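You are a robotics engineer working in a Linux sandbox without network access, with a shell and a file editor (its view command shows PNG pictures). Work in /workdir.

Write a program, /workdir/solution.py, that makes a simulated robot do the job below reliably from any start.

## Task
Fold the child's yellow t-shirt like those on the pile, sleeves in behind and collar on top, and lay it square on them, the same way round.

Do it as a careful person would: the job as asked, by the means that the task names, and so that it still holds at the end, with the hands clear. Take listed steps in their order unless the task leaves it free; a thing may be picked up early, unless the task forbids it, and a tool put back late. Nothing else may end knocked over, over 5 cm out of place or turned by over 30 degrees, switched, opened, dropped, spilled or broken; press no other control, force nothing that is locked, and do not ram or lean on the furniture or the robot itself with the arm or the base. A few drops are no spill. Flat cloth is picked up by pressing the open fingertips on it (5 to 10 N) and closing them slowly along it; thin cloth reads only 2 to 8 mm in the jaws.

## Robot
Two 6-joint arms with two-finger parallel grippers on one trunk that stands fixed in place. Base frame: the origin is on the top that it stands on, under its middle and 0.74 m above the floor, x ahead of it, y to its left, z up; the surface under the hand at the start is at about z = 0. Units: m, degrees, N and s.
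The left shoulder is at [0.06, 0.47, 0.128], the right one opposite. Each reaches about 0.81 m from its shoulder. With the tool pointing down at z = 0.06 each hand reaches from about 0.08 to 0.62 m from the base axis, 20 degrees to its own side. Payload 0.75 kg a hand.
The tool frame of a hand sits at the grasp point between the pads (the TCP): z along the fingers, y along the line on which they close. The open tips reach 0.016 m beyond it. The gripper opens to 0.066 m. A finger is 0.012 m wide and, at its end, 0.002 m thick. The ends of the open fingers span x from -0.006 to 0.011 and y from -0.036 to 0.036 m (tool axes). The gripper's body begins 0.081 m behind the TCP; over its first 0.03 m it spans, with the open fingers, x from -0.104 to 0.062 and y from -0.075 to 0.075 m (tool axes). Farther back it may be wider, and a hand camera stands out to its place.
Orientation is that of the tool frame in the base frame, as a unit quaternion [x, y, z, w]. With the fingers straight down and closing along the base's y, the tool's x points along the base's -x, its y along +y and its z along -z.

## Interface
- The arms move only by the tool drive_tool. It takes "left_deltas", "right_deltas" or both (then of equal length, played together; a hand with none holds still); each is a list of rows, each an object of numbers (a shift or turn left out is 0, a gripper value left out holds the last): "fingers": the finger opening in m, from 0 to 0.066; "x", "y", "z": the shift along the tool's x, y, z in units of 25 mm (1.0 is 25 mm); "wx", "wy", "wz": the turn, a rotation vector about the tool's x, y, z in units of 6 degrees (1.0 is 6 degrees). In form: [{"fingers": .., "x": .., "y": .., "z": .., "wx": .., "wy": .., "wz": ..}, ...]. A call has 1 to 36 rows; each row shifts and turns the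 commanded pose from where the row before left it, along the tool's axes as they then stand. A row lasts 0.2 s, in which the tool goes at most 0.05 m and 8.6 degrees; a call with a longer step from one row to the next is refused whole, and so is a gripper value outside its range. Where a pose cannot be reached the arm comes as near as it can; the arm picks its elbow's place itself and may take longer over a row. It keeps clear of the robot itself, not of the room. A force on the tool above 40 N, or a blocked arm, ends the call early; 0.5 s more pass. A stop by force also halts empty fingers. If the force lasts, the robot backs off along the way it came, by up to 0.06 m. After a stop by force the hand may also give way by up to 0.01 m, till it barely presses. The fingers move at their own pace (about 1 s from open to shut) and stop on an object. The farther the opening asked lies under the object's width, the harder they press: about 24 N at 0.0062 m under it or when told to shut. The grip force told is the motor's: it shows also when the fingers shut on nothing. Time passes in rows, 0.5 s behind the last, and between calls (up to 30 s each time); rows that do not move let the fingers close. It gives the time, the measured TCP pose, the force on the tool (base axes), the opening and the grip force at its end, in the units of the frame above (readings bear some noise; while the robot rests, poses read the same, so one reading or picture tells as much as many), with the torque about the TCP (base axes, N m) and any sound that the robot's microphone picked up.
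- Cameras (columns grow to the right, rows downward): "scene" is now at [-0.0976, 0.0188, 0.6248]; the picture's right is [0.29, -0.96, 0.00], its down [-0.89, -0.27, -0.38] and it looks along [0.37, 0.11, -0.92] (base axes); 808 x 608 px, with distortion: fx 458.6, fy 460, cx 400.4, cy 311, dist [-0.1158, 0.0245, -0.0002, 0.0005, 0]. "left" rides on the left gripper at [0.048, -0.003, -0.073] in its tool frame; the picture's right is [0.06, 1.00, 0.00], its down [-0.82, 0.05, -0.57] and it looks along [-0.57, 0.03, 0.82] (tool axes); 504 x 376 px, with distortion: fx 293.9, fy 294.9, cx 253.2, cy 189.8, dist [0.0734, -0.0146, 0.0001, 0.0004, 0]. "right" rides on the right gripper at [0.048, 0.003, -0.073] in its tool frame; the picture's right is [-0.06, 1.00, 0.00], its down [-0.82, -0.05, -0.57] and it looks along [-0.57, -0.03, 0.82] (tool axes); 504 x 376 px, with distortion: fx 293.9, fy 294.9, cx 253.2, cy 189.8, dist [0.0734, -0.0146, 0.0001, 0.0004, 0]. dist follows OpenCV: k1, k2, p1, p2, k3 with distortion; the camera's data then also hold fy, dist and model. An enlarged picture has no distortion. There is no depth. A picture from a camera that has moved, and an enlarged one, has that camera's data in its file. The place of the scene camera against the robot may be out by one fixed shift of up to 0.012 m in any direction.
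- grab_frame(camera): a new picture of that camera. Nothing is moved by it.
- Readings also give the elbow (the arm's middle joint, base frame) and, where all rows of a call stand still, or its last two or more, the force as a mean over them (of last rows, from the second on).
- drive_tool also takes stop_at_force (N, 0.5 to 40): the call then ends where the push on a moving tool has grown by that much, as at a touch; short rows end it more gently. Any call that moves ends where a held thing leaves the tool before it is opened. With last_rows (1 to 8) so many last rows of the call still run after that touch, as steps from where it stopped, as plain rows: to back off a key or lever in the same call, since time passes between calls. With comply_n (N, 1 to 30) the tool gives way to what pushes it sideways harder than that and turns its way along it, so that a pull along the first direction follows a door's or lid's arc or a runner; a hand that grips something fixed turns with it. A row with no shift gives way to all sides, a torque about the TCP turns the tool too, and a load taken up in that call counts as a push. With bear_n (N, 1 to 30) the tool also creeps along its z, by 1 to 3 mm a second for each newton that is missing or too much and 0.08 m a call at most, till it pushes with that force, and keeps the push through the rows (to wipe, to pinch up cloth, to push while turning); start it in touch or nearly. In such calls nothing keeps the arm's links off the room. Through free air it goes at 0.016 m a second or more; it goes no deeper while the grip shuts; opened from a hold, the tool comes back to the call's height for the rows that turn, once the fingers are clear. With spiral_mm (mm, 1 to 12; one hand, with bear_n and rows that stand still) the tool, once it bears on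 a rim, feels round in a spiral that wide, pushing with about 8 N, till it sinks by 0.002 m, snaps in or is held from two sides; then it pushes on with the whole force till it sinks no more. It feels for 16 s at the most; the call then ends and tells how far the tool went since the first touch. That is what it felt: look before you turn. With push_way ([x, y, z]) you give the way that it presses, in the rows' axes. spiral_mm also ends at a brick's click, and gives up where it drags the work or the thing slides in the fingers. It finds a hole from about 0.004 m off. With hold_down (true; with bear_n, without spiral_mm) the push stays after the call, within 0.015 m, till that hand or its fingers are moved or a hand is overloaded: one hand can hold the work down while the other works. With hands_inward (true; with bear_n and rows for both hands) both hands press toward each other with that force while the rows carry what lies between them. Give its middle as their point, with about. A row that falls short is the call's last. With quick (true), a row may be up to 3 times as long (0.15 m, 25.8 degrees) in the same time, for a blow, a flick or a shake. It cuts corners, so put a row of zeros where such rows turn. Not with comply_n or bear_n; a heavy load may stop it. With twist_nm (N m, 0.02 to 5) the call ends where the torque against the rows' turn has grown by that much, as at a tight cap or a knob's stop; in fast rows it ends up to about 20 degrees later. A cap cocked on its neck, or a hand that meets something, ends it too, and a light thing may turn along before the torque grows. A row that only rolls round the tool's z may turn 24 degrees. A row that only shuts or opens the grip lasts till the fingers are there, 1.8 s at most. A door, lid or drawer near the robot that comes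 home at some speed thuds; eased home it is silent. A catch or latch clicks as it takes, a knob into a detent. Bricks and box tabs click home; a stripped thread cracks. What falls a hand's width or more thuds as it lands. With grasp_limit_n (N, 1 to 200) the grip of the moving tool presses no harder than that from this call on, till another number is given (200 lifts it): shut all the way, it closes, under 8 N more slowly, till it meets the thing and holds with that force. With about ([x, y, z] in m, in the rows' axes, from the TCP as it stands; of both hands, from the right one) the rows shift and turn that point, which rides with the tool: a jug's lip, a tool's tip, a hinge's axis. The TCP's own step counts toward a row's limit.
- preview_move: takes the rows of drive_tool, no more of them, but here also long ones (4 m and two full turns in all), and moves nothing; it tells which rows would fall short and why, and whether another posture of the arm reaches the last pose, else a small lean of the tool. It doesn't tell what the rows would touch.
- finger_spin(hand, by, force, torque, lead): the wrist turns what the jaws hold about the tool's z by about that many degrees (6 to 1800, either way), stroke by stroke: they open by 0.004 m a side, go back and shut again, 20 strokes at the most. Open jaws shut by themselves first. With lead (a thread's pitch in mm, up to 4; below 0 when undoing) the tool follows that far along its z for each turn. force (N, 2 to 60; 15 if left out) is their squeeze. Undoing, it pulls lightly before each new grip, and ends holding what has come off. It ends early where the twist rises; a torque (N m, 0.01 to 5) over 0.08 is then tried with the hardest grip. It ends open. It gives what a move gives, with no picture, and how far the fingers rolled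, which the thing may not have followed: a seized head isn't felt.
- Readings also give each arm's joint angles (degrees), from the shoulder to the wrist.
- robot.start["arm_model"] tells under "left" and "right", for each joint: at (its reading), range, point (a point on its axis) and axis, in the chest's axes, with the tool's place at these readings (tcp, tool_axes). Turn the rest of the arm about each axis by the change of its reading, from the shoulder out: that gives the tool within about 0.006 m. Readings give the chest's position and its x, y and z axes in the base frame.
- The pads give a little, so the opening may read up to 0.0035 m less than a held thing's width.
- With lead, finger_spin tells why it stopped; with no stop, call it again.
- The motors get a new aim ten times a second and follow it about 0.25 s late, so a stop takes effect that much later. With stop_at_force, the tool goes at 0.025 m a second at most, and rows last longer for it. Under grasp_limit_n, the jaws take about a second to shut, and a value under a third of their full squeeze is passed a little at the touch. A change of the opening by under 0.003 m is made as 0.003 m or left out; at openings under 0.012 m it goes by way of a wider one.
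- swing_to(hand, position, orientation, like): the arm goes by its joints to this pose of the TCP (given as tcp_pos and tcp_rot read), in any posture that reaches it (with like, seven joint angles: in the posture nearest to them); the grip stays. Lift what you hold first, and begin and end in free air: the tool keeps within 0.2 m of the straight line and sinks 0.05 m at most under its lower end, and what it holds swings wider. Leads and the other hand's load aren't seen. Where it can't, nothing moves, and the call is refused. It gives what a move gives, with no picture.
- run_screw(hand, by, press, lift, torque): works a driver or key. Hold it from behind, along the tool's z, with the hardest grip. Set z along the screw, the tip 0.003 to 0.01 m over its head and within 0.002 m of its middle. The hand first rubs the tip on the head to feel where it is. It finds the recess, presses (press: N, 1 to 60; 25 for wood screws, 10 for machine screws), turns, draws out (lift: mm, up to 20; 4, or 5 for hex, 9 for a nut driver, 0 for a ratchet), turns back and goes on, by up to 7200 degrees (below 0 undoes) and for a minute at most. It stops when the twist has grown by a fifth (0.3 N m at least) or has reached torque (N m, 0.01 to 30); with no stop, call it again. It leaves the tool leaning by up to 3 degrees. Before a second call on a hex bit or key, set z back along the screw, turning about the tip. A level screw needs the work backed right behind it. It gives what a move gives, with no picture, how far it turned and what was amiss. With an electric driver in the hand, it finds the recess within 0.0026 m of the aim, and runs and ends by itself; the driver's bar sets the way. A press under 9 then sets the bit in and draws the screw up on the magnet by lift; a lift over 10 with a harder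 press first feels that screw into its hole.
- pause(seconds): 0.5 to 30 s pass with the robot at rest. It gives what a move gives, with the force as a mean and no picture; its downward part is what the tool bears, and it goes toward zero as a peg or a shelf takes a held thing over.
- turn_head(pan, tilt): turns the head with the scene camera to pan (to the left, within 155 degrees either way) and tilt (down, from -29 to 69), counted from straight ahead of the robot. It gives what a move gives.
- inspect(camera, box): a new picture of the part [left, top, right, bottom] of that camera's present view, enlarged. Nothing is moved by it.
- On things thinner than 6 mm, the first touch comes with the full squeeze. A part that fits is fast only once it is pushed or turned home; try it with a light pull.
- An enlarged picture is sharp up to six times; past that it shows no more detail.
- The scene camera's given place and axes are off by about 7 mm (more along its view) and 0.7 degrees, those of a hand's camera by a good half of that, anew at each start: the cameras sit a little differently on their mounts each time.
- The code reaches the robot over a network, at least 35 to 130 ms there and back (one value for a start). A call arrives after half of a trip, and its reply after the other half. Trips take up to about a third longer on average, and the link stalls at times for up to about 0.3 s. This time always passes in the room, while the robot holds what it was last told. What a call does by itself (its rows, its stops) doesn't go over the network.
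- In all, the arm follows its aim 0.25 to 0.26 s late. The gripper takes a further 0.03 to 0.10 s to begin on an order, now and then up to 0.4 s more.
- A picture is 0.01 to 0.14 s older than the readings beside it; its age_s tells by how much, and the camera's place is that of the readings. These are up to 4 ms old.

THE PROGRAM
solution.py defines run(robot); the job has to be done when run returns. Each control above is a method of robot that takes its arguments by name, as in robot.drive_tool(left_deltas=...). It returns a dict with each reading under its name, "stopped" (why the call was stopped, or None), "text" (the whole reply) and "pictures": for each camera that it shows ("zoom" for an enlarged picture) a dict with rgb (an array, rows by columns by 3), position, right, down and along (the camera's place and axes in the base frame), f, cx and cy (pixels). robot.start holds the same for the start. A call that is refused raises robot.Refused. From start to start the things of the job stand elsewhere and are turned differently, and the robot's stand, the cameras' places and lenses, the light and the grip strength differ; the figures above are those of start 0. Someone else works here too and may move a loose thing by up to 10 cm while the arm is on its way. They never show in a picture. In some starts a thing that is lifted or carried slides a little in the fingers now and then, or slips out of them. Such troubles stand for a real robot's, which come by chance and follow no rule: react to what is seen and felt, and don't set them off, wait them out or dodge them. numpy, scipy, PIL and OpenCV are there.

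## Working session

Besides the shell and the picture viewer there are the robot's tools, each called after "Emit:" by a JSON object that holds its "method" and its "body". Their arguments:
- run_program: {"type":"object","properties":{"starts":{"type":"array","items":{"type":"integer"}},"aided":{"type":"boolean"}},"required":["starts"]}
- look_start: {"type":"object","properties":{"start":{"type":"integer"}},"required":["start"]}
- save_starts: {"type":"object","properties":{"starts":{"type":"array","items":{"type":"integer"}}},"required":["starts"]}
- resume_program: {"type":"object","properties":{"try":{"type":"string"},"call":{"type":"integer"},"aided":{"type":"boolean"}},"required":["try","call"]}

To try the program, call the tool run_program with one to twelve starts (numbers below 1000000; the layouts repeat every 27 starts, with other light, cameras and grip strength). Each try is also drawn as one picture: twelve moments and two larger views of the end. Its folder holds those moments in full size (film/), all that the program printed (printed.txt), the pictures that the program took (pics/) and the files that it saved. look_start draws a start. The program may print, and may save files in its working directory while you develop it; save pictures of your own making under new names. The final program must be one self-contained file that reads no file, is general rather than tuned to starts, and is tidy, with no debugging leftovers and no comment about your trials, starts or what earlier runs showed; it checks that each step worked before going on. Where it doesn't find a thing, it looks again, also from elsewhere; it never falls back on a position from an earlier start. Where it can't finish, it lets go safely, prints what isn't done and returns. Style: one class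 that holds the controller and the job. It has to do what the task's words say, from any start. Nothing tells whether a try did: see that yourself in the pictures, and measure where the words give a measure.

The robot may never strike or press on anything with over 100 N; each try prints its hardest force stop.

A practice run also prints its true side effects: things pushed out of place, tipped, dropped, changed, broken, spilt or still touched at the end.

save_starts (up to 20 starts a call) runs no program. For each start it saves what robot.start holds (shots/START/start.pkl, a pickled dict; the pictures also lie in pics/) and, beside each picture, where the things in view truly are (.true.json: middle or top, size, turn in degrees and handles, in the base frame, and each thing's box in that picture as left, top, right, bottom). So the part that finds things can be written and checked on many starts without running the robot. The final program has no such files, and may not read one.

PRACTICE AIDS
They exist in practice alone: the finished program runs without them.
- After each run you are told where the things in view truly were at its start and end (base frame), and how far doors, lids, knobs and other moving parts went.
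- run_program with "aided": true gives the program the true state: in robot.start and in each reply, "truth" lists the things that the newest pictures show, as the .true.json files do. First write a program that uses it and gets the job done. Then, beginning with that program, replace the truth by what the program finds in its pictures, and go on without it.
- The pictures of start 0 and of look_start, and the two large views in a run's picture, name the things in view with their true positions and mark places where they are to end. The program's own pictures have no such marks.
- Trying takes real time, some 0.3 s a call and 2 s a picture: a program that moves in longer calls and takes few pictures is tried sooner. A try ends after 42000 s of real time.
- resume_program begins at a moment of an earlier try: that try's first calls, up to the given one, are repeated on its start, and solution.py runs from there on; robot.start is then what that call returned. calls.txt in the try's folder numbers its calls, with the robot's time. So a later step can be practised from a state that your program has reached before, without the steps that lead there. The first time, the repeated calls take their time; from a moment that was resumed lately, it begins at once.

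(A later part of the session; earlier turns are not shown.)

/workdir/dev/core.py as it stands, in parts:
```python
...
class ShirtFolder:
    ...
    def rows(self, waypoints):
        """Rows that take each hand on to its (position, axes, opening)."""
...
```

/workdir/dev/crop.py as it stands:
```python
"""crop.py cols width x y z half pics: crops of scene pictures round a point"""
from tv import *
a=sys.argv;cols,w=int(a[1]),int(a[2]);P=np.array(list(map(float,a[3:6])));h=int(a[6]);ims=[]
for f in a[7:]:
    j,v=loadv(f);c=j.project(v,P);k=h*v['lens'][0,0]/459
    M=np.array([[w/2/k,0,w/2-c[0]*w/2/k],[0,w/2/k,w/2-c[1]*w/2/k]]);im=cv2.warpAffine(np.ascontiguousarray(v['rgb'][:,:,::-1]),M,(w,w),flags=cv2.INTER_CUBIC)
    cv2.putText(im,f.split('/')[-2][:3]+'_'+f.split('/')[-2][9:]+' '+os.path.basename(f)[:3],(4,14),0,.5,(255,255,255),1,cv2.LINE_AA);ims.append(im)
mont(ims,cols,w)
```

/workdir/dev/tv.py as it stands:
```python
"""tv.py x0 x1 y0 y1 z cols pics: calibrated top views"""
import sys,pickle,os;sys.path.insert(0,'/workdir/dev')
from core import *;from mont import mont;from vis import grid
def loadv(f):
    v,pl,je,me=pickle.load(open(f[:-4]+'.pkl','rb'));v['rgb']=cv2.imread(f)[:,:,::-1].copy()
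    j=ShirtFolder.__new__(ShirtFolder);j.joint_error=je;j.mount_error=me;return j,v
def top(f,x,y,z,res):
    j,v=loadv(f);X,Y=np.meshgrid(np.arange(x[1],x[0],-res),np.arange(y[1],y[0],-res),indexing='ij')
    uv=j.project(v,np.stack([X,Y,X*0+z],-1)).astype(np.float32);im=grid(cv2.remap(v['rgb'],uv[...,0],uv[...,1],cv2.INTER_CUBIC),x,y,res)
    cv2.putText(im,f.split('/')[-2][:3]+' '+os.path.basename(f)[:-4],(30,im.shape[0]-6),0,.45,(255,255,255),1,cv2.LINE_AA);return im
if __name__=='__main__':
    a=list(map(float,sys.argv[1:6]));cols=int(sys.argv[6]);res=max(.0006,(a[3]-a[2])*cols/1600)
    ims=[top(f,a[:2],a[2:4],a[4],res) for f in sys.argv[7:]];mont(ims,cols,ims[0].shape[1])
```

Emit:
{"method": "run_program", "body": {"starts": [0,1,2,3,4,5,6,7,8,9,10,11], "aided": true}}

```text
start 0: the program ran to its end; ended at 182 s after 135 calls; force stops 0; side effects: none; picture: runs/017_start0/film.png
truly, at the start (base frame, m): yellow t-shirt middle [0.241, 0.02, 0.002], its own corners (two of the hem, then the upper outer ends) [[0.424, 0.155, 0.002], [0.423, -0.114, 0.005], [0.154, -0.189, 0.003], [0.154, 0.229, 0.003]], the middle of its top edge [0.081, 0.02, 0.002], 100% lying open; folded pink t-shirt middle [0.295, 0.366, 0.03], turned 113.0 degrees; folded teal t-shirt middle [0.295, 0.369, 0.01], turned 110.0 degrees
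truly, at the end (base frame, m): yellow t-shirt middle [0.306, 0.368, 0.059], its own corners (two of the hem, then the upper outer ends) [[0.248, 0.311, 0.05], [0.275, 0.361, 0.042], [0.292, 0.318, 0.059], [0.264, 0.335, 0.062]], the middle of its top edge [0.222, 0.353, 0.074], 24% lying open; folded pink t-shirt middle [0.295, 0.366, 0.03], turned 113.0 degrees; folded teal t-shirt middle [0.295, 0.369, 0.01], turned 110.0 degrees
The shirt lies folded on the pile.

start 1: the program ran to its end; ended at 182 s after 144 calls; force stops 0; side effects: none; picture: runs/017_start1/film.png
truly, at the start (base frame, m): yellow t-shirt middle [0.241, 0.02, 0.002], its own corners (two of the hem, then the upper outer ends) [[0.424, 0.155, 0.002], [0.423, -0.114, 0.005], [0.154, -0.189, 0.003], [0.154, 0.229, 0.003]], the middle of its top edge [0.081, 0.02, 0.002], 100% lying open; folded pink t-shirt middle [0.255, 0.354, 0.03], turned 64.0 degrees; folded teal t-shirt middle [0.262, 0.362, 0.01], turned 62.0 degrees
truly, at the end (base frame, m): yellow t-shirt middle [0.254, 0.354, 0.058], its own corners (two of the hem, then the upper outer ends) [[0.202, 0.314, 0.045], [0.212, 0.447, 0.041], [0.201, 0.356, 0.041], [0.203, 0.394, 0.052]], the middle of its top edge [0.166, 0.382, 0.056], 30% lying open; folded pink t-shirt middle [0.255, 0.354, 0.03], turned 64.0 degrees; folded teal t-shirt middle [0.262, 0.362, 0.01], turned 62.0 degrees
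The shirt lies folded on the pile.

start 2: the program ran to its end; ended at 148 s after 118 calls; force stops 0; side effects: child tee is still touched; picture: runs/017_start2/film.png
truly, at the start (base frame, m): yellow t-shirt middle [0.241, 0.02, 0.002], its own corners (two of the hem, then the upper outer ends) [[0.423, 0.155, 0.002], [0.424, -0.114, 0.005], [0.154, -0.189, 0.003], [0.153, 0.229, 0.003]], the middle of its top edge [0.081, 0.02, 0.002], 100% lying open; folded pink t-shirt middle [0.312, 0.305, 0.03], turned 93.0 degrees; folded teal t-shirt middle [0.313, 0.313, 0.01], turned 91.0 degrees
truly, at the end (base frame, m): yellow t-shirt middle [0.181, -0.027, 0.008], its own corners (two of the hem, then the upper outer ends) [[0.306, 0.095, 0.002], [0.329, -0.142, 0.002], [0.061, -0.035, 0.012], [0.073, -0.063, 0.01]], the middle of its top edge [0.043, -0.021, 0.007], 56% lying open; folded pink t-shirt middle [0.312, 0.305, 0.03], turned 93.0 degrees; folded teal t-shirt middle [0.313, 0.313, 0.01], turned 91.0 degrees
Stopped: the place is out of the arm's reach. Not done: folding the right side in, folding the shirt in half, laying it square on the pile.

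start 3: the program ran to its end; ended at 193 s after 137 calls; force stops 0; side effects: none; picture: runs/017_start3/film.png
truly, at the start (base frame, m): yellow t-shirt middle [0.241, 0.02, 0.002], its own corners (two of the hem, then the upper outer ends) [[0.424, 0.155, 0.002], [0.423, -0.114, 0.005], [0.154, -0.189, 0.003], [0.154, 0.229, 0.003]], the middle of its top edge [0.081, 0.02, 0.002], 100% lying open; folded pink t-shirt middle [0.28, 0.391, 0.03], turned 115.0 degrees; folded teal t-shirt middle [0.279, 0.394, 0.01], turned 112.0 degrees
truly, at the end (base frame, m): yellow t-shirt middle [0.296, 0.397, 0.057], its own corners (two of the hem, then the upper outer ends) [[0.244, 0.352, 0.049], [0.223, 0.396, 0.042], [0.291, 0.359, 0.061], [0.243, 0.413, 0.064]], the middle of its top edge [0.217, 0.35, 0.042], 27% lying open; folded pink t-shirt middle [0.28, 0.391, 0.03], turned 115.0 degrees; folded teal t-shirt middle [0.279, 0.394, 0.01], turned 112.0 degrees
The shirt lies folded on the pile.

start 4: the program ran to its end; ended at 187 s after 142 calls; force stops 0; side effects: none; picture: runs/017_start4/film.png
truly, at the start (base frame, m): yellow t-shirt middle [0.241, 0.02, 0.002], its own corners (two of the hem, then the upper outer ends) [[0.423, 0.155, 0.002], [0.424, -0.114, 0.005], [0.154, -0.189, 0.003], [0.153, 0.229, 0.003]], the middle of its top edge [0.081, 0.02, 0.002], 100% lying open; folded pink t-shirt middle [0.275, 0.416, 0.03], turned 65.0 degrees; folded teal t-shirt middle [0.282, 0.425, 0.01], turned 62.0 degrees
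truly, at the end (base frame, m): yellow t-shirt middle [0.28, 0.409, 0.055], its own corners (two of the hem, then the upper outer ends) [[0.179, 0.392, 0.049], [0.243, 0.482, 0.052], [0.234, 0.458, 0.051], [0.265, 0.44, 0.057]], the middle of its top edge [0.201, 0.419, 0.044], 28% lying open; folded pink t-shirt middle [0.275, 0.416, 0.03], turned 65.0 degrees; folded teal t-shirt middle [0.282, 0.425, 0.01], turned 62.0 degrees
The shirt lies folded on the pile.

start 5: the program ran to its end; ended at 229 s after 174 calls; force stops 0; side effects: none; picture: runs/017_start5/film.png
truly, at the start (base frame, m): yellow t-shirt middle [0.241, 0.02, 0.002], its own corners (two of the hem, then the upper outer ends) [[0.424, 0.155, 0.002], [0.423, -0.114, 0.005], [0.154, -0.189, 0.003], [0.154, 0.229, 0.003]], the middle of its top edge [0.081, 0.02, 0.002], 100% lying open; folded pink t-shirt middle [0.247, 0.363, 0.03], turned 126.0 degrees; folded teal t-shirt middle [0.246, 0.374, 0.01], turned 123.0 degrees
truly, at the end (base frame, m): yellow t-shirt middle [0.234, 0.012, 0.009], its own corners (two of the hem, then the upper outer ends) [[0.405, 0.063, 0.002], [0.326, -0.128, 0.006], [0.155, 0.077, 0.017], [0.124, 0.001, 0.009]], the middle of its top edge [0.101, 0.069, 0.002], 52% lying open; folded pink t-shirt middle [0.247, 0.363, 0.03], turned 126.0 degrees; folded teal t-shirt middle [0.246, 0.374, 0.01], turned 123.0 degrees
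Stopped: the fingers got no hold of the cloth. Not done: folding the shirt in half, laying it square on the pile.

start 6: the program ran to its end; ended at 139 s after 105 calls; force stops 0; side effects: child tee is still touched; picture: runs/017_start6/film.png
truly, at the start (base frame, m): yellow t-shirt middle [0.241, 0.02, 0.002], its own corners (two of the hem, then the upper outer ends) [[0.423, 0.155, 0.002], [0.424, -0.114, 0.005], [0.154, -0.189, 0.003], [0.153, 0.229, 0.003]], the middle of its top edge [0.081, 0.02, 0.002], 100% lying open; folded pink t-shirt middle [0.298, 0.396, 0.03], turned 106.0 degrees; folded teal t-shirt middle [0.298, 0.399, 0.01], turned 103.0 degrees
truly, at the end (base frame, m): yellow t-shirt middle [0.182, 0.053, 0.006], its own corners (two of the hem, then the upper outer ends) [[0.337, 0.187, 0.002], [0.351, -0.078, 0.003], [0.07, -0.113, 0.004], [0.078, 0.051, 0.011]], the middle of its top edge [0.035, 0.095, 0.002], 78% lying open; folded pink t-shirt middle [0.298, 0.396, 0.03], turned 106.0 degrees; folded teal t-shirt middle [0.298, 0.399, 0.01], turned 103.0 degrees
Stopped: a side of the shirt still sticks out. Not done: folding the left side in, folding the right side in, folding the shirt in half, laying it square on the pile.

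start 7: the program ran to its end; ended at 195 s after 133 calls; force stops 0; side effects: none; picture: runs/017_start7/film.png
truly, at the start (base frame, m): yellow t-shirt middle [0.241, 0.02, 0.002], its own corners (two of the hem, then the upper outer ends) [[0.423, 0.155, 0.002], [0.424, -0.114, 0.005], [0.154, -0.189, 0.003], [0.153, 0.229, 0.003]], the middle of its top edge [0.081, 0.02, 0.002], 100% lying open; folded pink t-shirt middle [0.306, 0.344, 0.03], turned 112.0 degrees; folded teal t-shirt middle [0.306, 0.347, 0.01], turned 109.0 degrees
truly, at the end (base frame, m): yellow t-shirt middle [0.325, 0.35, 0.055], its own corners (two of the hem, then the upper outer ends) [[0.283, 0.251, 0.045], [0.237, 0.372, 0.042], [0.332, 0.311, 0.061], [0.28, 0.38, 0.056]], the middle of its top edge [0.251, 0.308, 0.042], 28% lying open; folded pink t-shirt middle [0.306, 0.344, 0.03], turned 112.0 degrees; folded teal t-shirt middle [0.306, 0.347, 0.01], turned 109.0 degrees
The shirt lies folded on the pile.

start 8: the program ran to its end; ended at 201 s after 150 calls; force stops 0; side effects: none; picture: runs/017_start8/film.png
truly, at the start (base frame, m): yellow t-shirt middle [0.241, 0.02, 0.002], its own corners (two of the hem, then the upper outer ends) [[0.424, 0.155, 0.002], [0.423, -0.114, 0.005], [0.154, -0.189, 0.003], [0.154, 0.229, 0.003]], the middle of its top edge [0.081, 0.02, 0.002], 100% lying open; folded pink t-shirt middle [0.237, 0.358, 0.03], turned 66.0 degrees; folded teal t-shirt middle [0.244, 0.368, 0.01], turned 64.0 degrees
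truly, at the end (base frame, m): yellow t-shirt middle [0.245, 0.353, 0.056], its own corners (two of the hem, then the upper outer ends) [[0.159, 0.374, 0.042], [0.21, 0.411, 0.056], [0.203, 0.33, 0.059], [0.258, 0.398, 0.06]], the middle of its top edge [0.164, 0.392, 0.047], 27% lying open; folded pink t-shirt middle [0.237, 0.358, 0.03], turned 66.0 degrees; folded teal t-shirt middle [0.244, 0.368, 0.01], turned 64.0 degrees
The shirt lies folded on the pile.

start 9: the program ran to its end; ended at 192 s after 146 calls; force stops 0; side effects: none; picture: runs/017_start9/film.png
truly, at the start (base frame, m): yellow t-shirt middle [0.241, 0.02, 0.002], its own corners (two of the hem, then the upper outer ends) [[0.424, 0.155, 0.002], [0.423, -0.114, 0.005], [0.154, -0.189, 0.003], [0.154, 0.229, 0.003]], the middle of its top edge [0.081, 0.02, 0.002], 100% lying open; folded pink t-shirt middle [0.264, 0.353, 0.03], turned 60.0 degrees; folded teal t-shirt middle [0.272, 0.359, 0.01], turned 58.0 degrees
truly, at the end (base frame, m): yellow t-shirt middle [0.275, 0.345, 0.056], its own corners (two of the hem, then the upper outer ends) [[0.179, 0.349, 0.047], [0.238, 0.429, 0.047], [0.248, 0.299, 0.055], [0.272, 0.384, 0.063]], the middle of its top edge [0.189, 0.379, 0.049], 28% lying open; folded pink t-shirt middle [0.264, 0.353, 0.03], turned 60.0 degrees; folded teal t-shirt middle [0.272, 0.359, 0.01], turned 58.0 degrees
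The shirt lies folded on the pile.

start 10: the program ran to its end; ended at 189 s after 134 calls; force stops 0; side effects: none; picture: runs/017_start10/film.png
truly, at the start (base frame, m): yellow t-shirt middle [0.241, 0.02, 0.002], its own corners (two of the hem, then the upper outer ends) [[0.424, 0.155, 0.002], [0.423, -0.114, 0.005], [0.154, -0.189, 0.003], [0.154, 0.229, 0.003]], the middle of its top edge [0.081, 0.02, 0.002], 100% lying open; folded pink t-shirt middle [0.279, 0.386, 0.03], turned 71.0 degrees; folded teal t-shirt middle [0.285, 0.399, 0.01], turned 68.0 degrees
truly, at the end (base frame, m): yellow t-shirt middle [0.274, 0.383, 0.057], its own corners (two of the hem, then the upper outer ends) [[0.212, 0.369, 0.05], [0.268, 0.431, 0.044], [0.227, 0.449, 0.041], [0.182, 0.384, 0.041]], the middle of its top edge [0.201, 0.404, 0.052], 29% lying open; folded pink t-shirt middle [0.279, 0.386, 0.03], turned 71.0 degrees; folded teal t-shirt middle [0.285, 0.399, 0.01], turned 68.0 degrees
The shirt lies folded on the pile.

start 11: the program ran to its end; ended at 104 s after 87 calls; force stops 0; side effects: none; picture: runs/017_start11/film.png
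truly, at the start (base frame, m): yellow t-shirt middle [0.241, 0.02, 0.002], its own corners (two of the hem, then the upper outer ends) [[0.423, 0.155, 0.002], [0.424, -0.114, 0.005], [0.154, -0.189, 0.003], [0.153, 0.229, 0.003]], the middle of its top edge [0.081, 0.02, 0.002], 100% lying open; folded pink t-shirt middle [0.259, 0.346, 0.03], turned 111.0 degrees; folded teal t-shirt middle [0.259, 0.35, 0.01], turned 108.0 degrees
truly, at the end (base frame, m): yellow t-shirt middle [0.239, 0.001, 0.005], its own corners (two of the hem, then the upper outer ends) [[0.386, 0.15, 0.003], [0.42, -0.112, 0.005], [0.147, -0.181, 0.003], [0.152, -0.027, 0.013]], the middle of its top edge [0.082, 0.03, 0.002], 83% lying open; folded pink t-shirt middle [0.259, 0.346, 0.03], turned 111.0 degrees; folded teal t-shirt middle [0.259, 0.35, 0.01], turned 108.0 degrees
Stopped: the place is out of the arm's reach. Not done: folding the left side in, folding the right side in, folding the shirt in half, laying it square on the pile.
```

```bash
cd /workdir/dev; python3 rep.py 017 sum | cut -c1-420; python3 rep.py 017 over; python3 rep.py 017 strip; python3 tv.py .02 .46 -.24 .24 .008 6 $(for i in 0 1 2 3 4 5 6 7 8 9 10 11; do ls ../runs/017_start$i/p*_fold_side_z.png | sed -n 2p; done)
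```

```text
0 {'DX': -0.018} | grips 3.4 3.6 4.1 4.1 6.4 | top [34, 56, 56, 90] | [(350, 150, '1.4'), (173, 156, '0.5')] | short 0 [] []
     centre [11, -2] corners [[-72, 62], [-60, -75], [85, -52], [68, 66]] neck [-72, 17] 0.24
1 {'DX': -0.03} | grips 3.8 3.2 3.8 1.6 5.8 | top [23, 47, 47, 84] | [(353, 159, '-3.9'), (187, 175, '-2.5')] | short 0 ["RuntimeError: a side of the shirt still sticks out ['attempt', '<lambda>', 'fold_side', 'fold_side', 'require']"] []
     centre [-1, 0] corners [[-64, -101], [91, -42], [53, 86], [-99, 42]] neck [-92, -14] 0.3
2 {'DX': -0.042} | grips 2.7 2.7 2.9 | top [] | [] | short 8 ["RuntimeError: a side of the shirt still sticks out ['attempt', '<lambda>', 'fold_side', 'fold_side', 'require']", "RuntimeError: the place is out of the arm's reach ['attempt', '<lambda>', 'fold_side', 'fold_side', 'fold_over', 'shift', 'move', 'follow', 'require']", "RuntimeError: the place is out of the arm's reach ['attempt', '<lambda>', 'fold_side', '
3 {'DX': -0.018, 'OVER': (0.03, 0)} | grips 3.2 3.8 2.6 3.2 7.4 | top [36, 44, 44, 83] | [(353, 131, '-1.8'), (183, 140, '0.6')] | short 0 [] []
     centre [17, -1] corners [[-71, 66], [-69, -79], [95, -65], [87, 60]] neck [-74, -11] 0.27
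4 {'OVER': (0.045, 0)} | grips 3.4 4.0 3.7 6.5 4.0 | top [42, 36, 36, 77] | [(349, 141, '-7.3'), (179, 146, '-5.0')] | short 0 [] []
     centre [7, -4] corners [[-72, -88], [87, -66], [78, 65], [-73, 66]] neck [-68, -29] 0.28
5 {'DX': -0.012, 'OVER': (0.01, 0.04)} | grips 2.5 3.1 2.0 2.2 1.8 0.0 2.2 0.0 2.3 0.0 | top [34, 31, 30] | [(328, 148, '-18.9'), (325, 153, '-21.1')] | short 1 ["RuntimeError: a side of the shirt still sticks out ['attempt', '<lambda>', 'fold_side', 'fold_side', 'require']", "RuntimeError: a side of the shirt still sticks out ['attempt', '<lambda>', 'fold_side', 'fold_side', 'require']", "RuntimeError: the fingers g
6 {'DX': -0.03, 'BULGE': 0} | grips 3.3 0.0 2.4 | top [] | [] | short 8 ["RuntimeError: a side of the shirt still sticks out ['attempt', '<lambda>', 'fold_side', 'fold_side', 'require']", "RuntimeError: the fingers got no hold of the cloth ['attempt', '<lambda>', 'fold_side', 'fold_side', 'fold_over', 'shut', 'require']", "RuntimeError: a side of the shirt still sticks out ['attempt', '<lambda>', 'fold_side', 'fold_s
7 {'DX': -0.018, 'BULGE': 0.045} | grips 3.1 3.5 5.5 2.7 3.5 | top [24, 58, 58, 75] | [(349, 155, '-0.6'), (179, 154, '-0.1')] | short 0 [] []
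     centre [20, -2] corners [[-74, 61], [-55, -88], [105, -62], [81, 80]] neck [-64, -13] 0.28
8 {'DX': -0.012, 'ROLL': 0.009} | grips 3.6 3.3 6.8 3.2 4.1 | top [23, 23, 35, 35, 76] | [(351, 159, '2.9'), (351, 155, '3.3')] | short 0 [] []
     centre [9, -1] corners [[-81, -68], [67, -61], [89, 57], [-70, 76]] neck [-81, 1] 0.27
9 {'DX': -0.012, 'ROLL': 0.005} | grips 3.0 3.2 5.8 3.8 6.0 | top [23, 25, 40, 40, 76] | [(349, 155, '2.1'), (347, 150, '3.9')] | short 0 [] []
     centre [14, -1] corners [[-60, -88], [82, -62], [82, 78], [-87, 45]] neck [-78, -15] 0.28
10 {'DX': -0.03, 'ARCH': 0.07} | grips 2.9 4.0 4.0 5.0 5.8 | top [33, 35, 35, 88] | [(347, 145, '-0.5'), (187, 165, '-2.8')] | short 0 [] []
     centre [-4, -4] corners [[-99, 57], [-61, -110], [94, -8], [-21, 94]] neck [-80, -8] 0.29
11 {'DX': -0.018, 'ARCH': 0.13} | grips 2.9 | top [] | [] | short 7 ["RuntimeError: a side of the shirt still sticks out ['attempt', '<lambda>', 'fold_side', 'fold_side', 'require']", "RuntimeError: the place is out of the arm's reach ['attempt', '<lambda>', 'fold_side', 'fold_side', 'fold_over', 'touch_down', 'follow', 'require']", "RuntimeError: the place is out of the arm's reach ['attempt', '<lambda>', 'fold_side
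```

View /workdir/m.png

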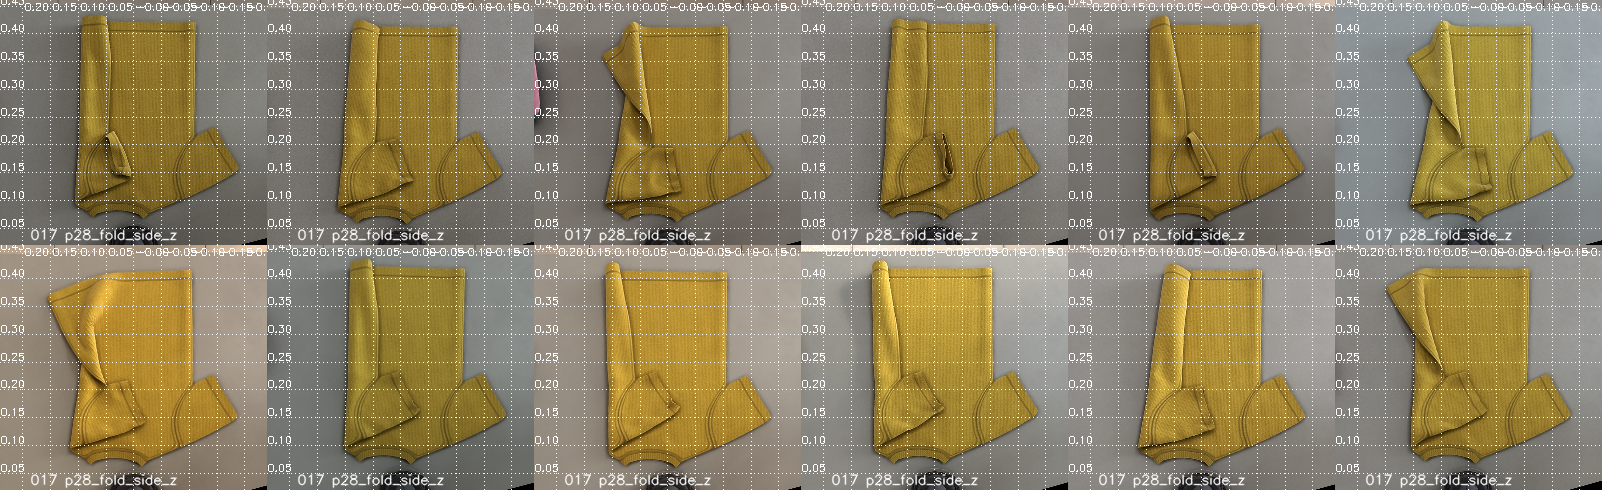

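View /workdir/m_strip.png

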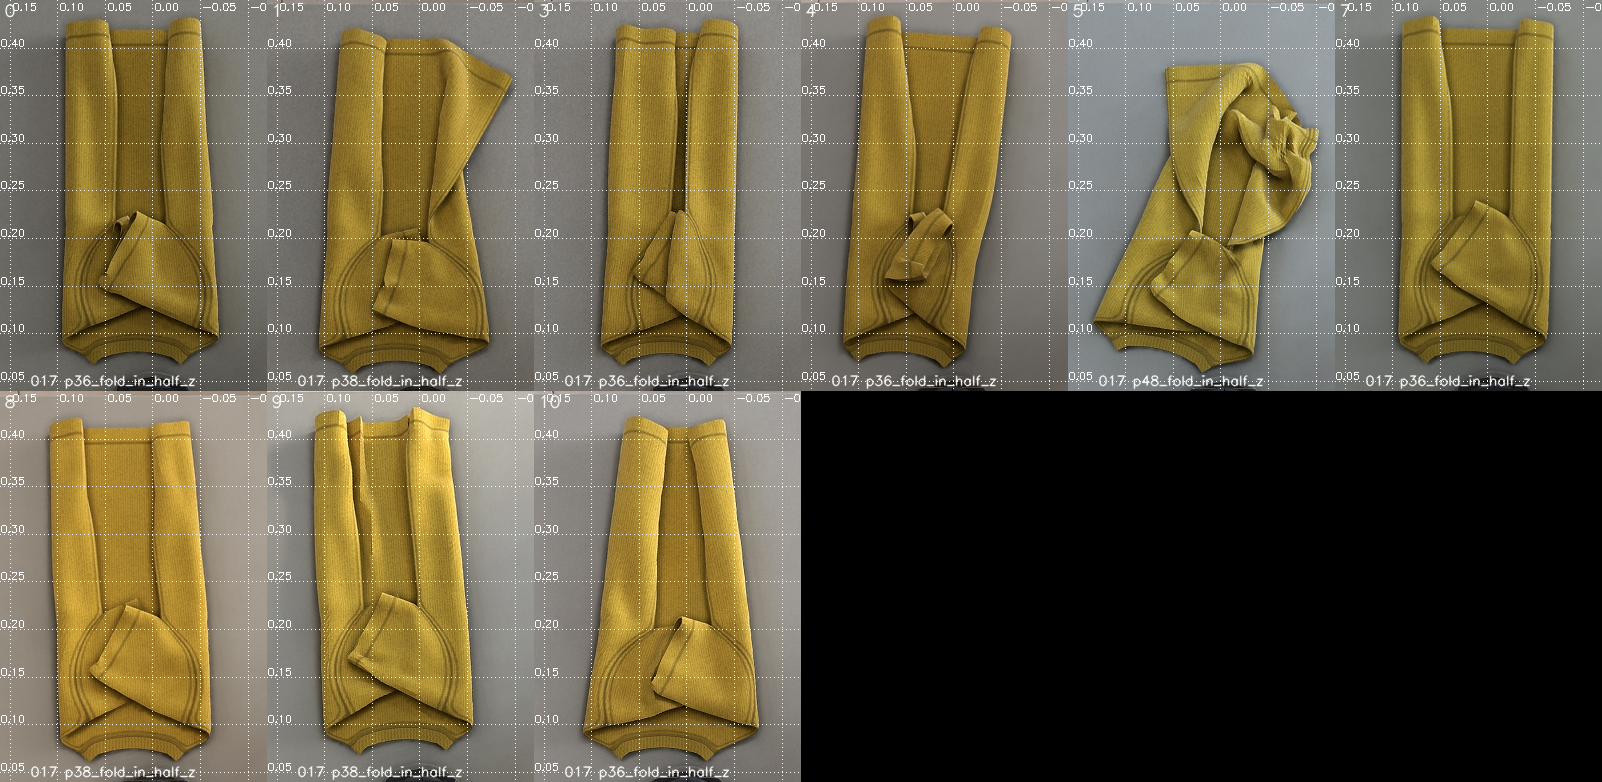

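View /workdir/m_over.png

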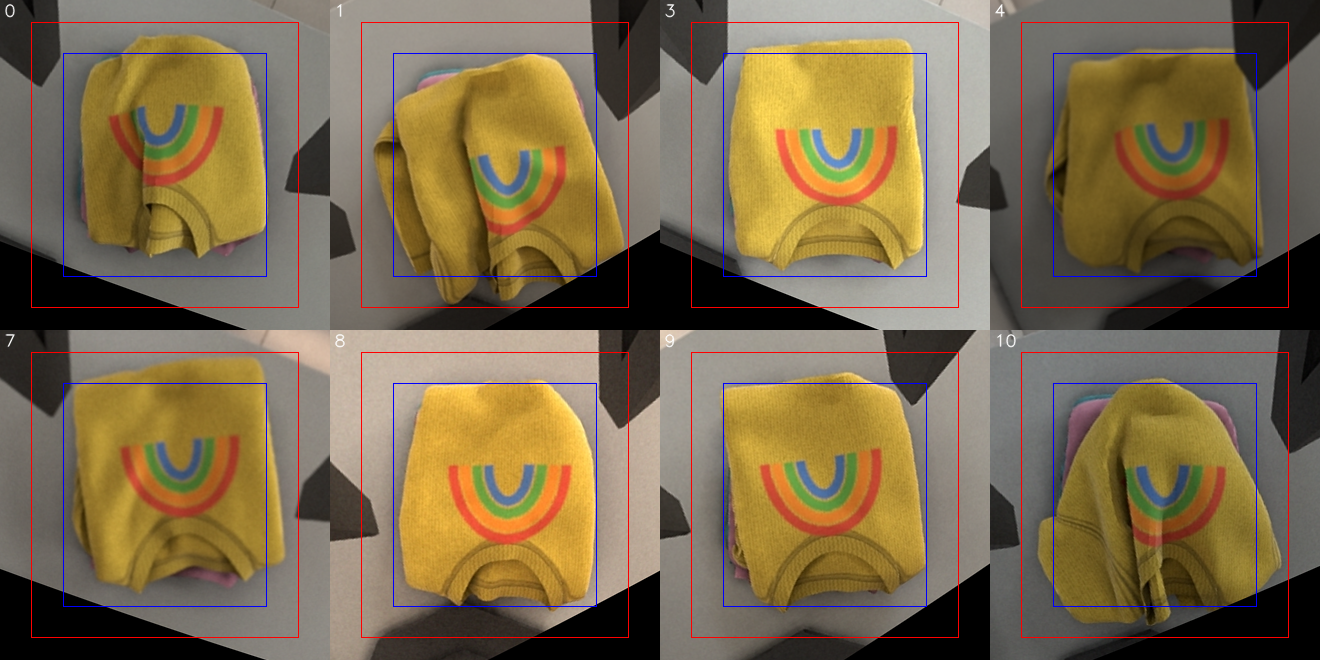

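```bash
cd /workdir/dev; cat > hang.py <<'E'
import sys,glob,subprocess,cv2,numpy as np,os
run=sys.argv[1];S=sys.argv[2:];rows=[];n=len(S);w=1600//max(n,6)
def g(s,pat,i):
    f=sorted(glob.glob(f'/workdir/runs/{run}_start{s}/p*_{pat}.png'),key=lambda f:int(os.path.basename(f)[1:].split('_')[0]));return f[i]
for pat,i,P in(('stack_z',0,'.2 .02 .01 85'),('bring_over_pile_s',0,'.25 .07 .15 100'),('bring_over_pile_s',-1,'.22 .35 .15 120'),('lay_packet_z',0,'.26 .37 .06 90'),('evaluate_z',0,'.27 .37 .06 90')):
    subprocess.run(f'python3 crop.py {n} {w} {P} '+' '.join(g(s,pat,i) for s in S),shell=True);rows.append(cv2.imread('/workdir/m.png'))
cv2.imwrite('/workdir/c.png',np.vstack(rows))
E
python3 hang.py 017 0 3 4 7 8 9
```

```text
(no output)
```

View /workdir/c.png

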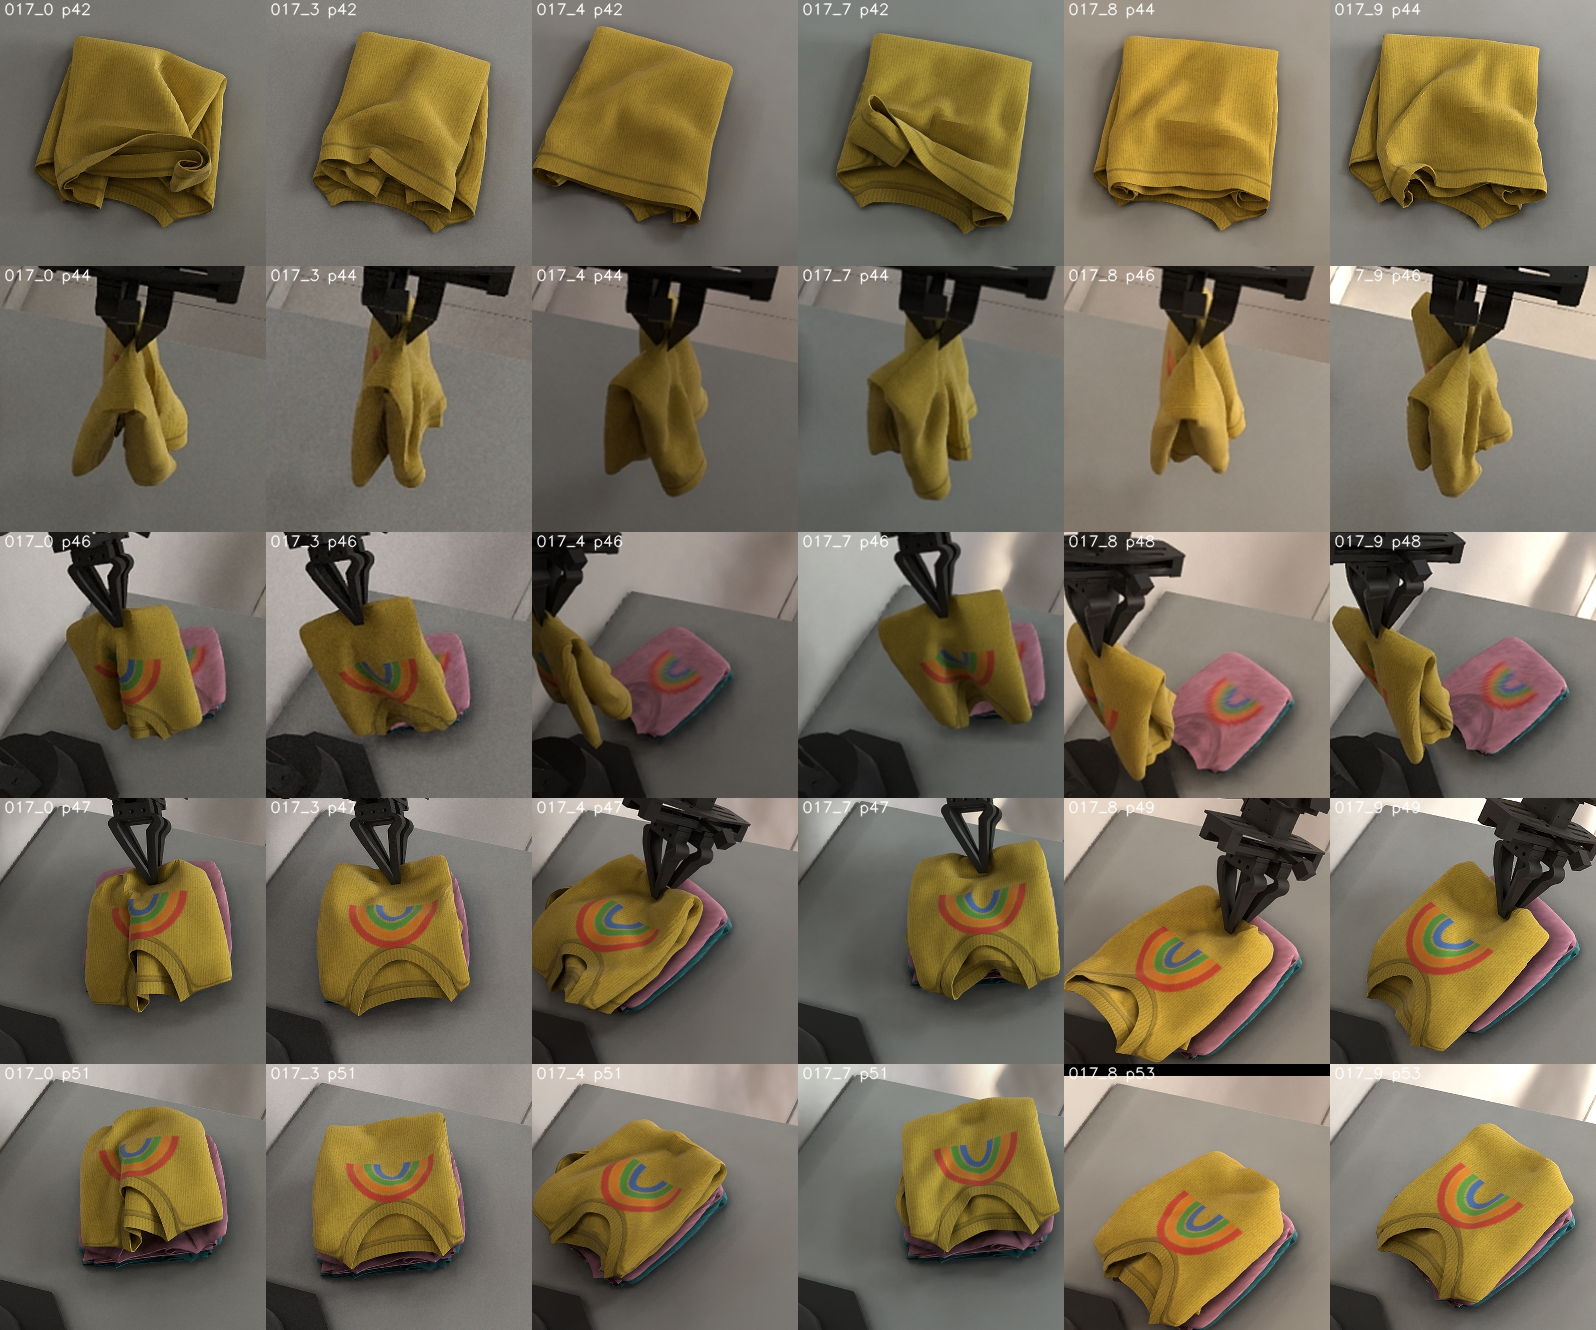

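```bash
cd /workdir/dev; ls ../runs/017_start0/*release*png; python3 - <<'E'
import subprocess,glob,cv2,numpy as np,os
rows=[]
S=[0,3,7,8,9,10]
def g(s,pat,i): return sorted(glob.glob(f'/workdir/runs/017_start{s}/p*_{pat}.png'))[i]
for pat,i,P in(('held_z',0,'.17 .05 .01 90'),('fold_side_z',1,'.17 .05 .01 90'),('held_z',1,'.17 0 .01 90'),('held_z',2,'.2 .02 .01 100')):
    subprocess.run(f'python3 crop.py 6 266 {P} '+' '.join(g(s,pat,i) for s in S),shell=True);rows.append(cv2.imread('/workdir/m.png'))
cv2.imwrite('/workdir/c.png',np.vstack(rows))
E
```

```text
ls: cannot access '../runs/017_start0/*release*png': No such file or directory
```

View /workdir/c.png

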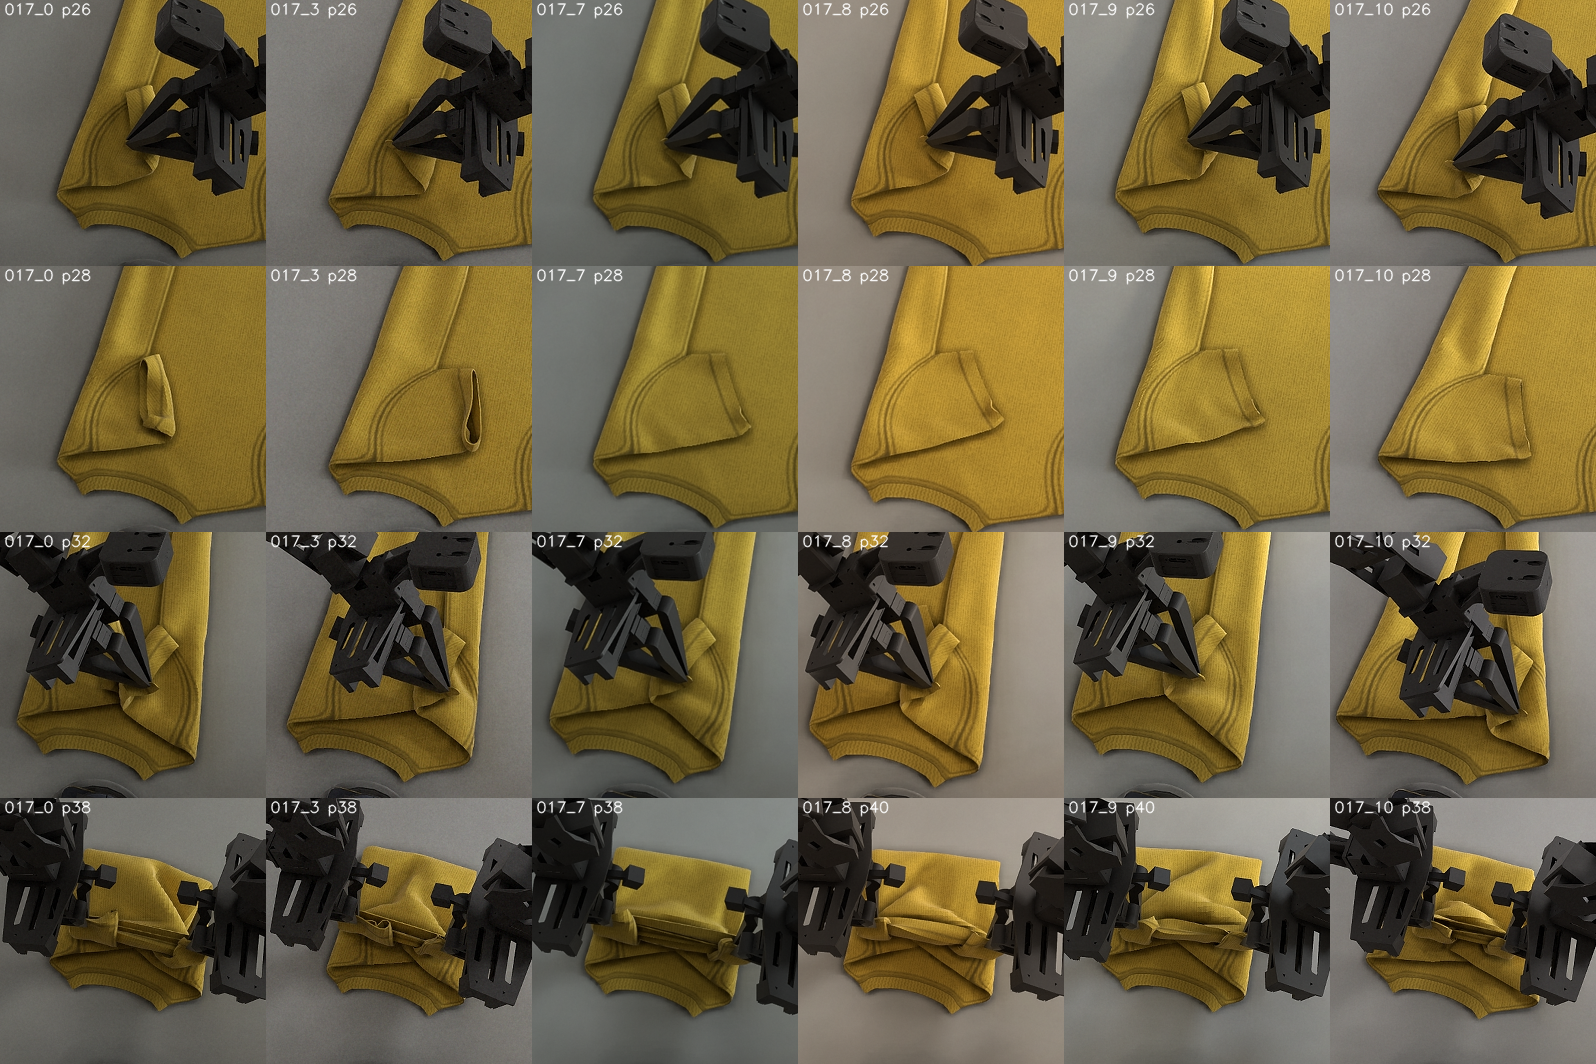

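```bash
cd /workdir/dev; ls -lt | head -50; ls ../runs | sed 's/_start.*//' | uniq -c; for f in $(ls -tr [efg]*.py 2>/dev/null); do echo "== $f"; grep -n "^V=\|^V =\|^\"\"\"\|^#" $f | cut -c1-600; done
```

```text
total 268
-rw-r--r-- 1 agent agent   650 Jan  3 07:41 hang.py
-rw-r--r-- 1 agent agent  1612 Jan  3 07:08 h2.py
-rw-r--r-- 1 agent agent  4940 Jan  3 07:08 harness.py
-rw-r--r-- 1 agent agent 39114 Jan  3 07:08 core.py
-rw-r--r-- 1 agent agent 38381 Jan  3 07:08 core_016.py
-rw-r--r-- 1 agent agent  1137 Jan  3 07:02 a2.py
-rw-r--r-- 1 agent agent   903 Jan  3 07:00 a1.py
-rw-r--r-- 1 agent agent  2847 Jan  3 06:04 rep.py
-rw-r--r-- 1 agent agent   652 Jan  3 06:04 h1.py
-rw-r--r-- 1 agent agent   587 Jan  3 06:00 crop.py
-rw-r--r-- 1 agent agent  1815 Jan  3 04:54 t11.py
-rw-r--r-- 1 agent agent  1180 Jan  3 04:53 t12.py
-rw-r--r-- 1 agent agent 19883 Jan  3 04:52 core_old.py
-rw-r--r-- 1 agent agent   831 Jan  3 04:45 t10.py
-rw-r--r-- 1 agent agent  1326 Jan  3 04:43 t9.py
-rw-r--r-- 1 agent agent  4577 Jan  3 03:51 g1.py
-rw-r--r-- 1 agent agent  1481 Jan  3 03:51 t8.py
-rw-r--r-- 1 agent agent  3840 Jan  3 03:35 f3.py
-rw-r--r-- 1 agent agent   601 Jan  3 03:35 t7.py
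-rw-r--r-- 1 agent agent  2639 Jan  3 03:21 f2.py
-rw-r--r-- 1 agent agent  2082 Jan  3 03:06 f1.py
-rw-r--r-- 1 agent agent   971 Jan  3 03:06 tv.py
-rw-r--r-- 1 agent agent   525 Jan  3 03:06 mk.py
-rw-r--r-- 1 agent agent  1928 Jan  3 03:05 t6.py
-rw-r--r-- 1 agent agent  1327 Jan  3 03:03 t5.py
-rw-r--r-- 1 agent agent  3724 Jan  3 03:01 cal.py
-rw-r--r-- 1 agent agent  5799 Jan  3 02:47 lib.py
-rw-r--r-- 1 agent agent  1001 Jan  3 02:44 e8.py
-rw-r--r-- 1 agent agent  1920 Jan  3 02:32 e7.py
-rw-r--r-- 1 agent agent  1178 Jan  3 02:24 e6.py
-rw-r--r-- 1 agent agent  1764 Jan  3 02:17 e5.py
-rw-r--r-- 1 agent agent  1783 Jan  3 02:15 e4.py
-rw-r--r-- 1 agent agent  1155 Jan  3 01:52 t4.py
-rw-r--r-- 1 agent agent  2021 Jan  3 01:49 e3.py
-rw-r--r-- 1 agent agent   739 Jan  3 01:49 t3.py
-rw-r--r-- 1 agent agent   761 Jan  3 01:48 t2.py
-rw-r--r-- 1 agent agent  1544 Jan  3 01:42 e2.py
-rwxr-xr-x 1 agent agent    73 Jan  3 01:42 mk.sh
-rw-r--r-- 1 agent agent   693 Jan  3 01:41 t1.py
-rw-r--r-- 1 agent agent  1244 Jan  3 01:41 vis.py
-rw-r--r-- 1 agent agent   741 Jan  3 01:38 mont.py
-rw-r--r-- 1 agent agent  1844 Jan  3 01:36 kin.py
      1 002
      1 003
      1 004
      1 005
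      1 006
      1 007
      1 008
      1 009
      3 010
      3 011
      6 012
      8 013
     10 014
     12 015
     12 016
     12 017
== e2.py
== e3.py
== e4.py
== e5.py
== e6.py
== e7.py
== e8.py
== f1.py
== f2.py
36:V={0:(.003,.015,.1,.035,'slide',3),1:(.003,0,.1,.035,'wide',1),2:(-.005,.03,.12,.05,'mid',3),3:(0,.015,.12,.02,'slide',1),4:(-.005,.015,.1,.05,'slide',3,.028),5:(0,0,.12,.035,'mid',3,.028)}
== f3.py
53:V={0:(0,.03,-.003,0),1:(0,.028,.007,0),2:(.5,.032,-.004,30),3:(.5,.028,.005,30),4:(.25,.032,-.004,30),5:(.25,.028,.005,30),6:('slide',),7:('rake',)}
== g1.py
52:V={0:('edge',.14,0,.05),1:('straddle',.14,30,.05),2:('twox',.14,30,.05),3:('twoy',.14,0,.05),4:('edge',.09,30,.06),5:('straddle',.09,0,.06),6:('twox',.09,0,.06),7:('twoy',.09,30,.06),8:('twox',.12,15,.05),9:('edge',.12,15,.05)}
```

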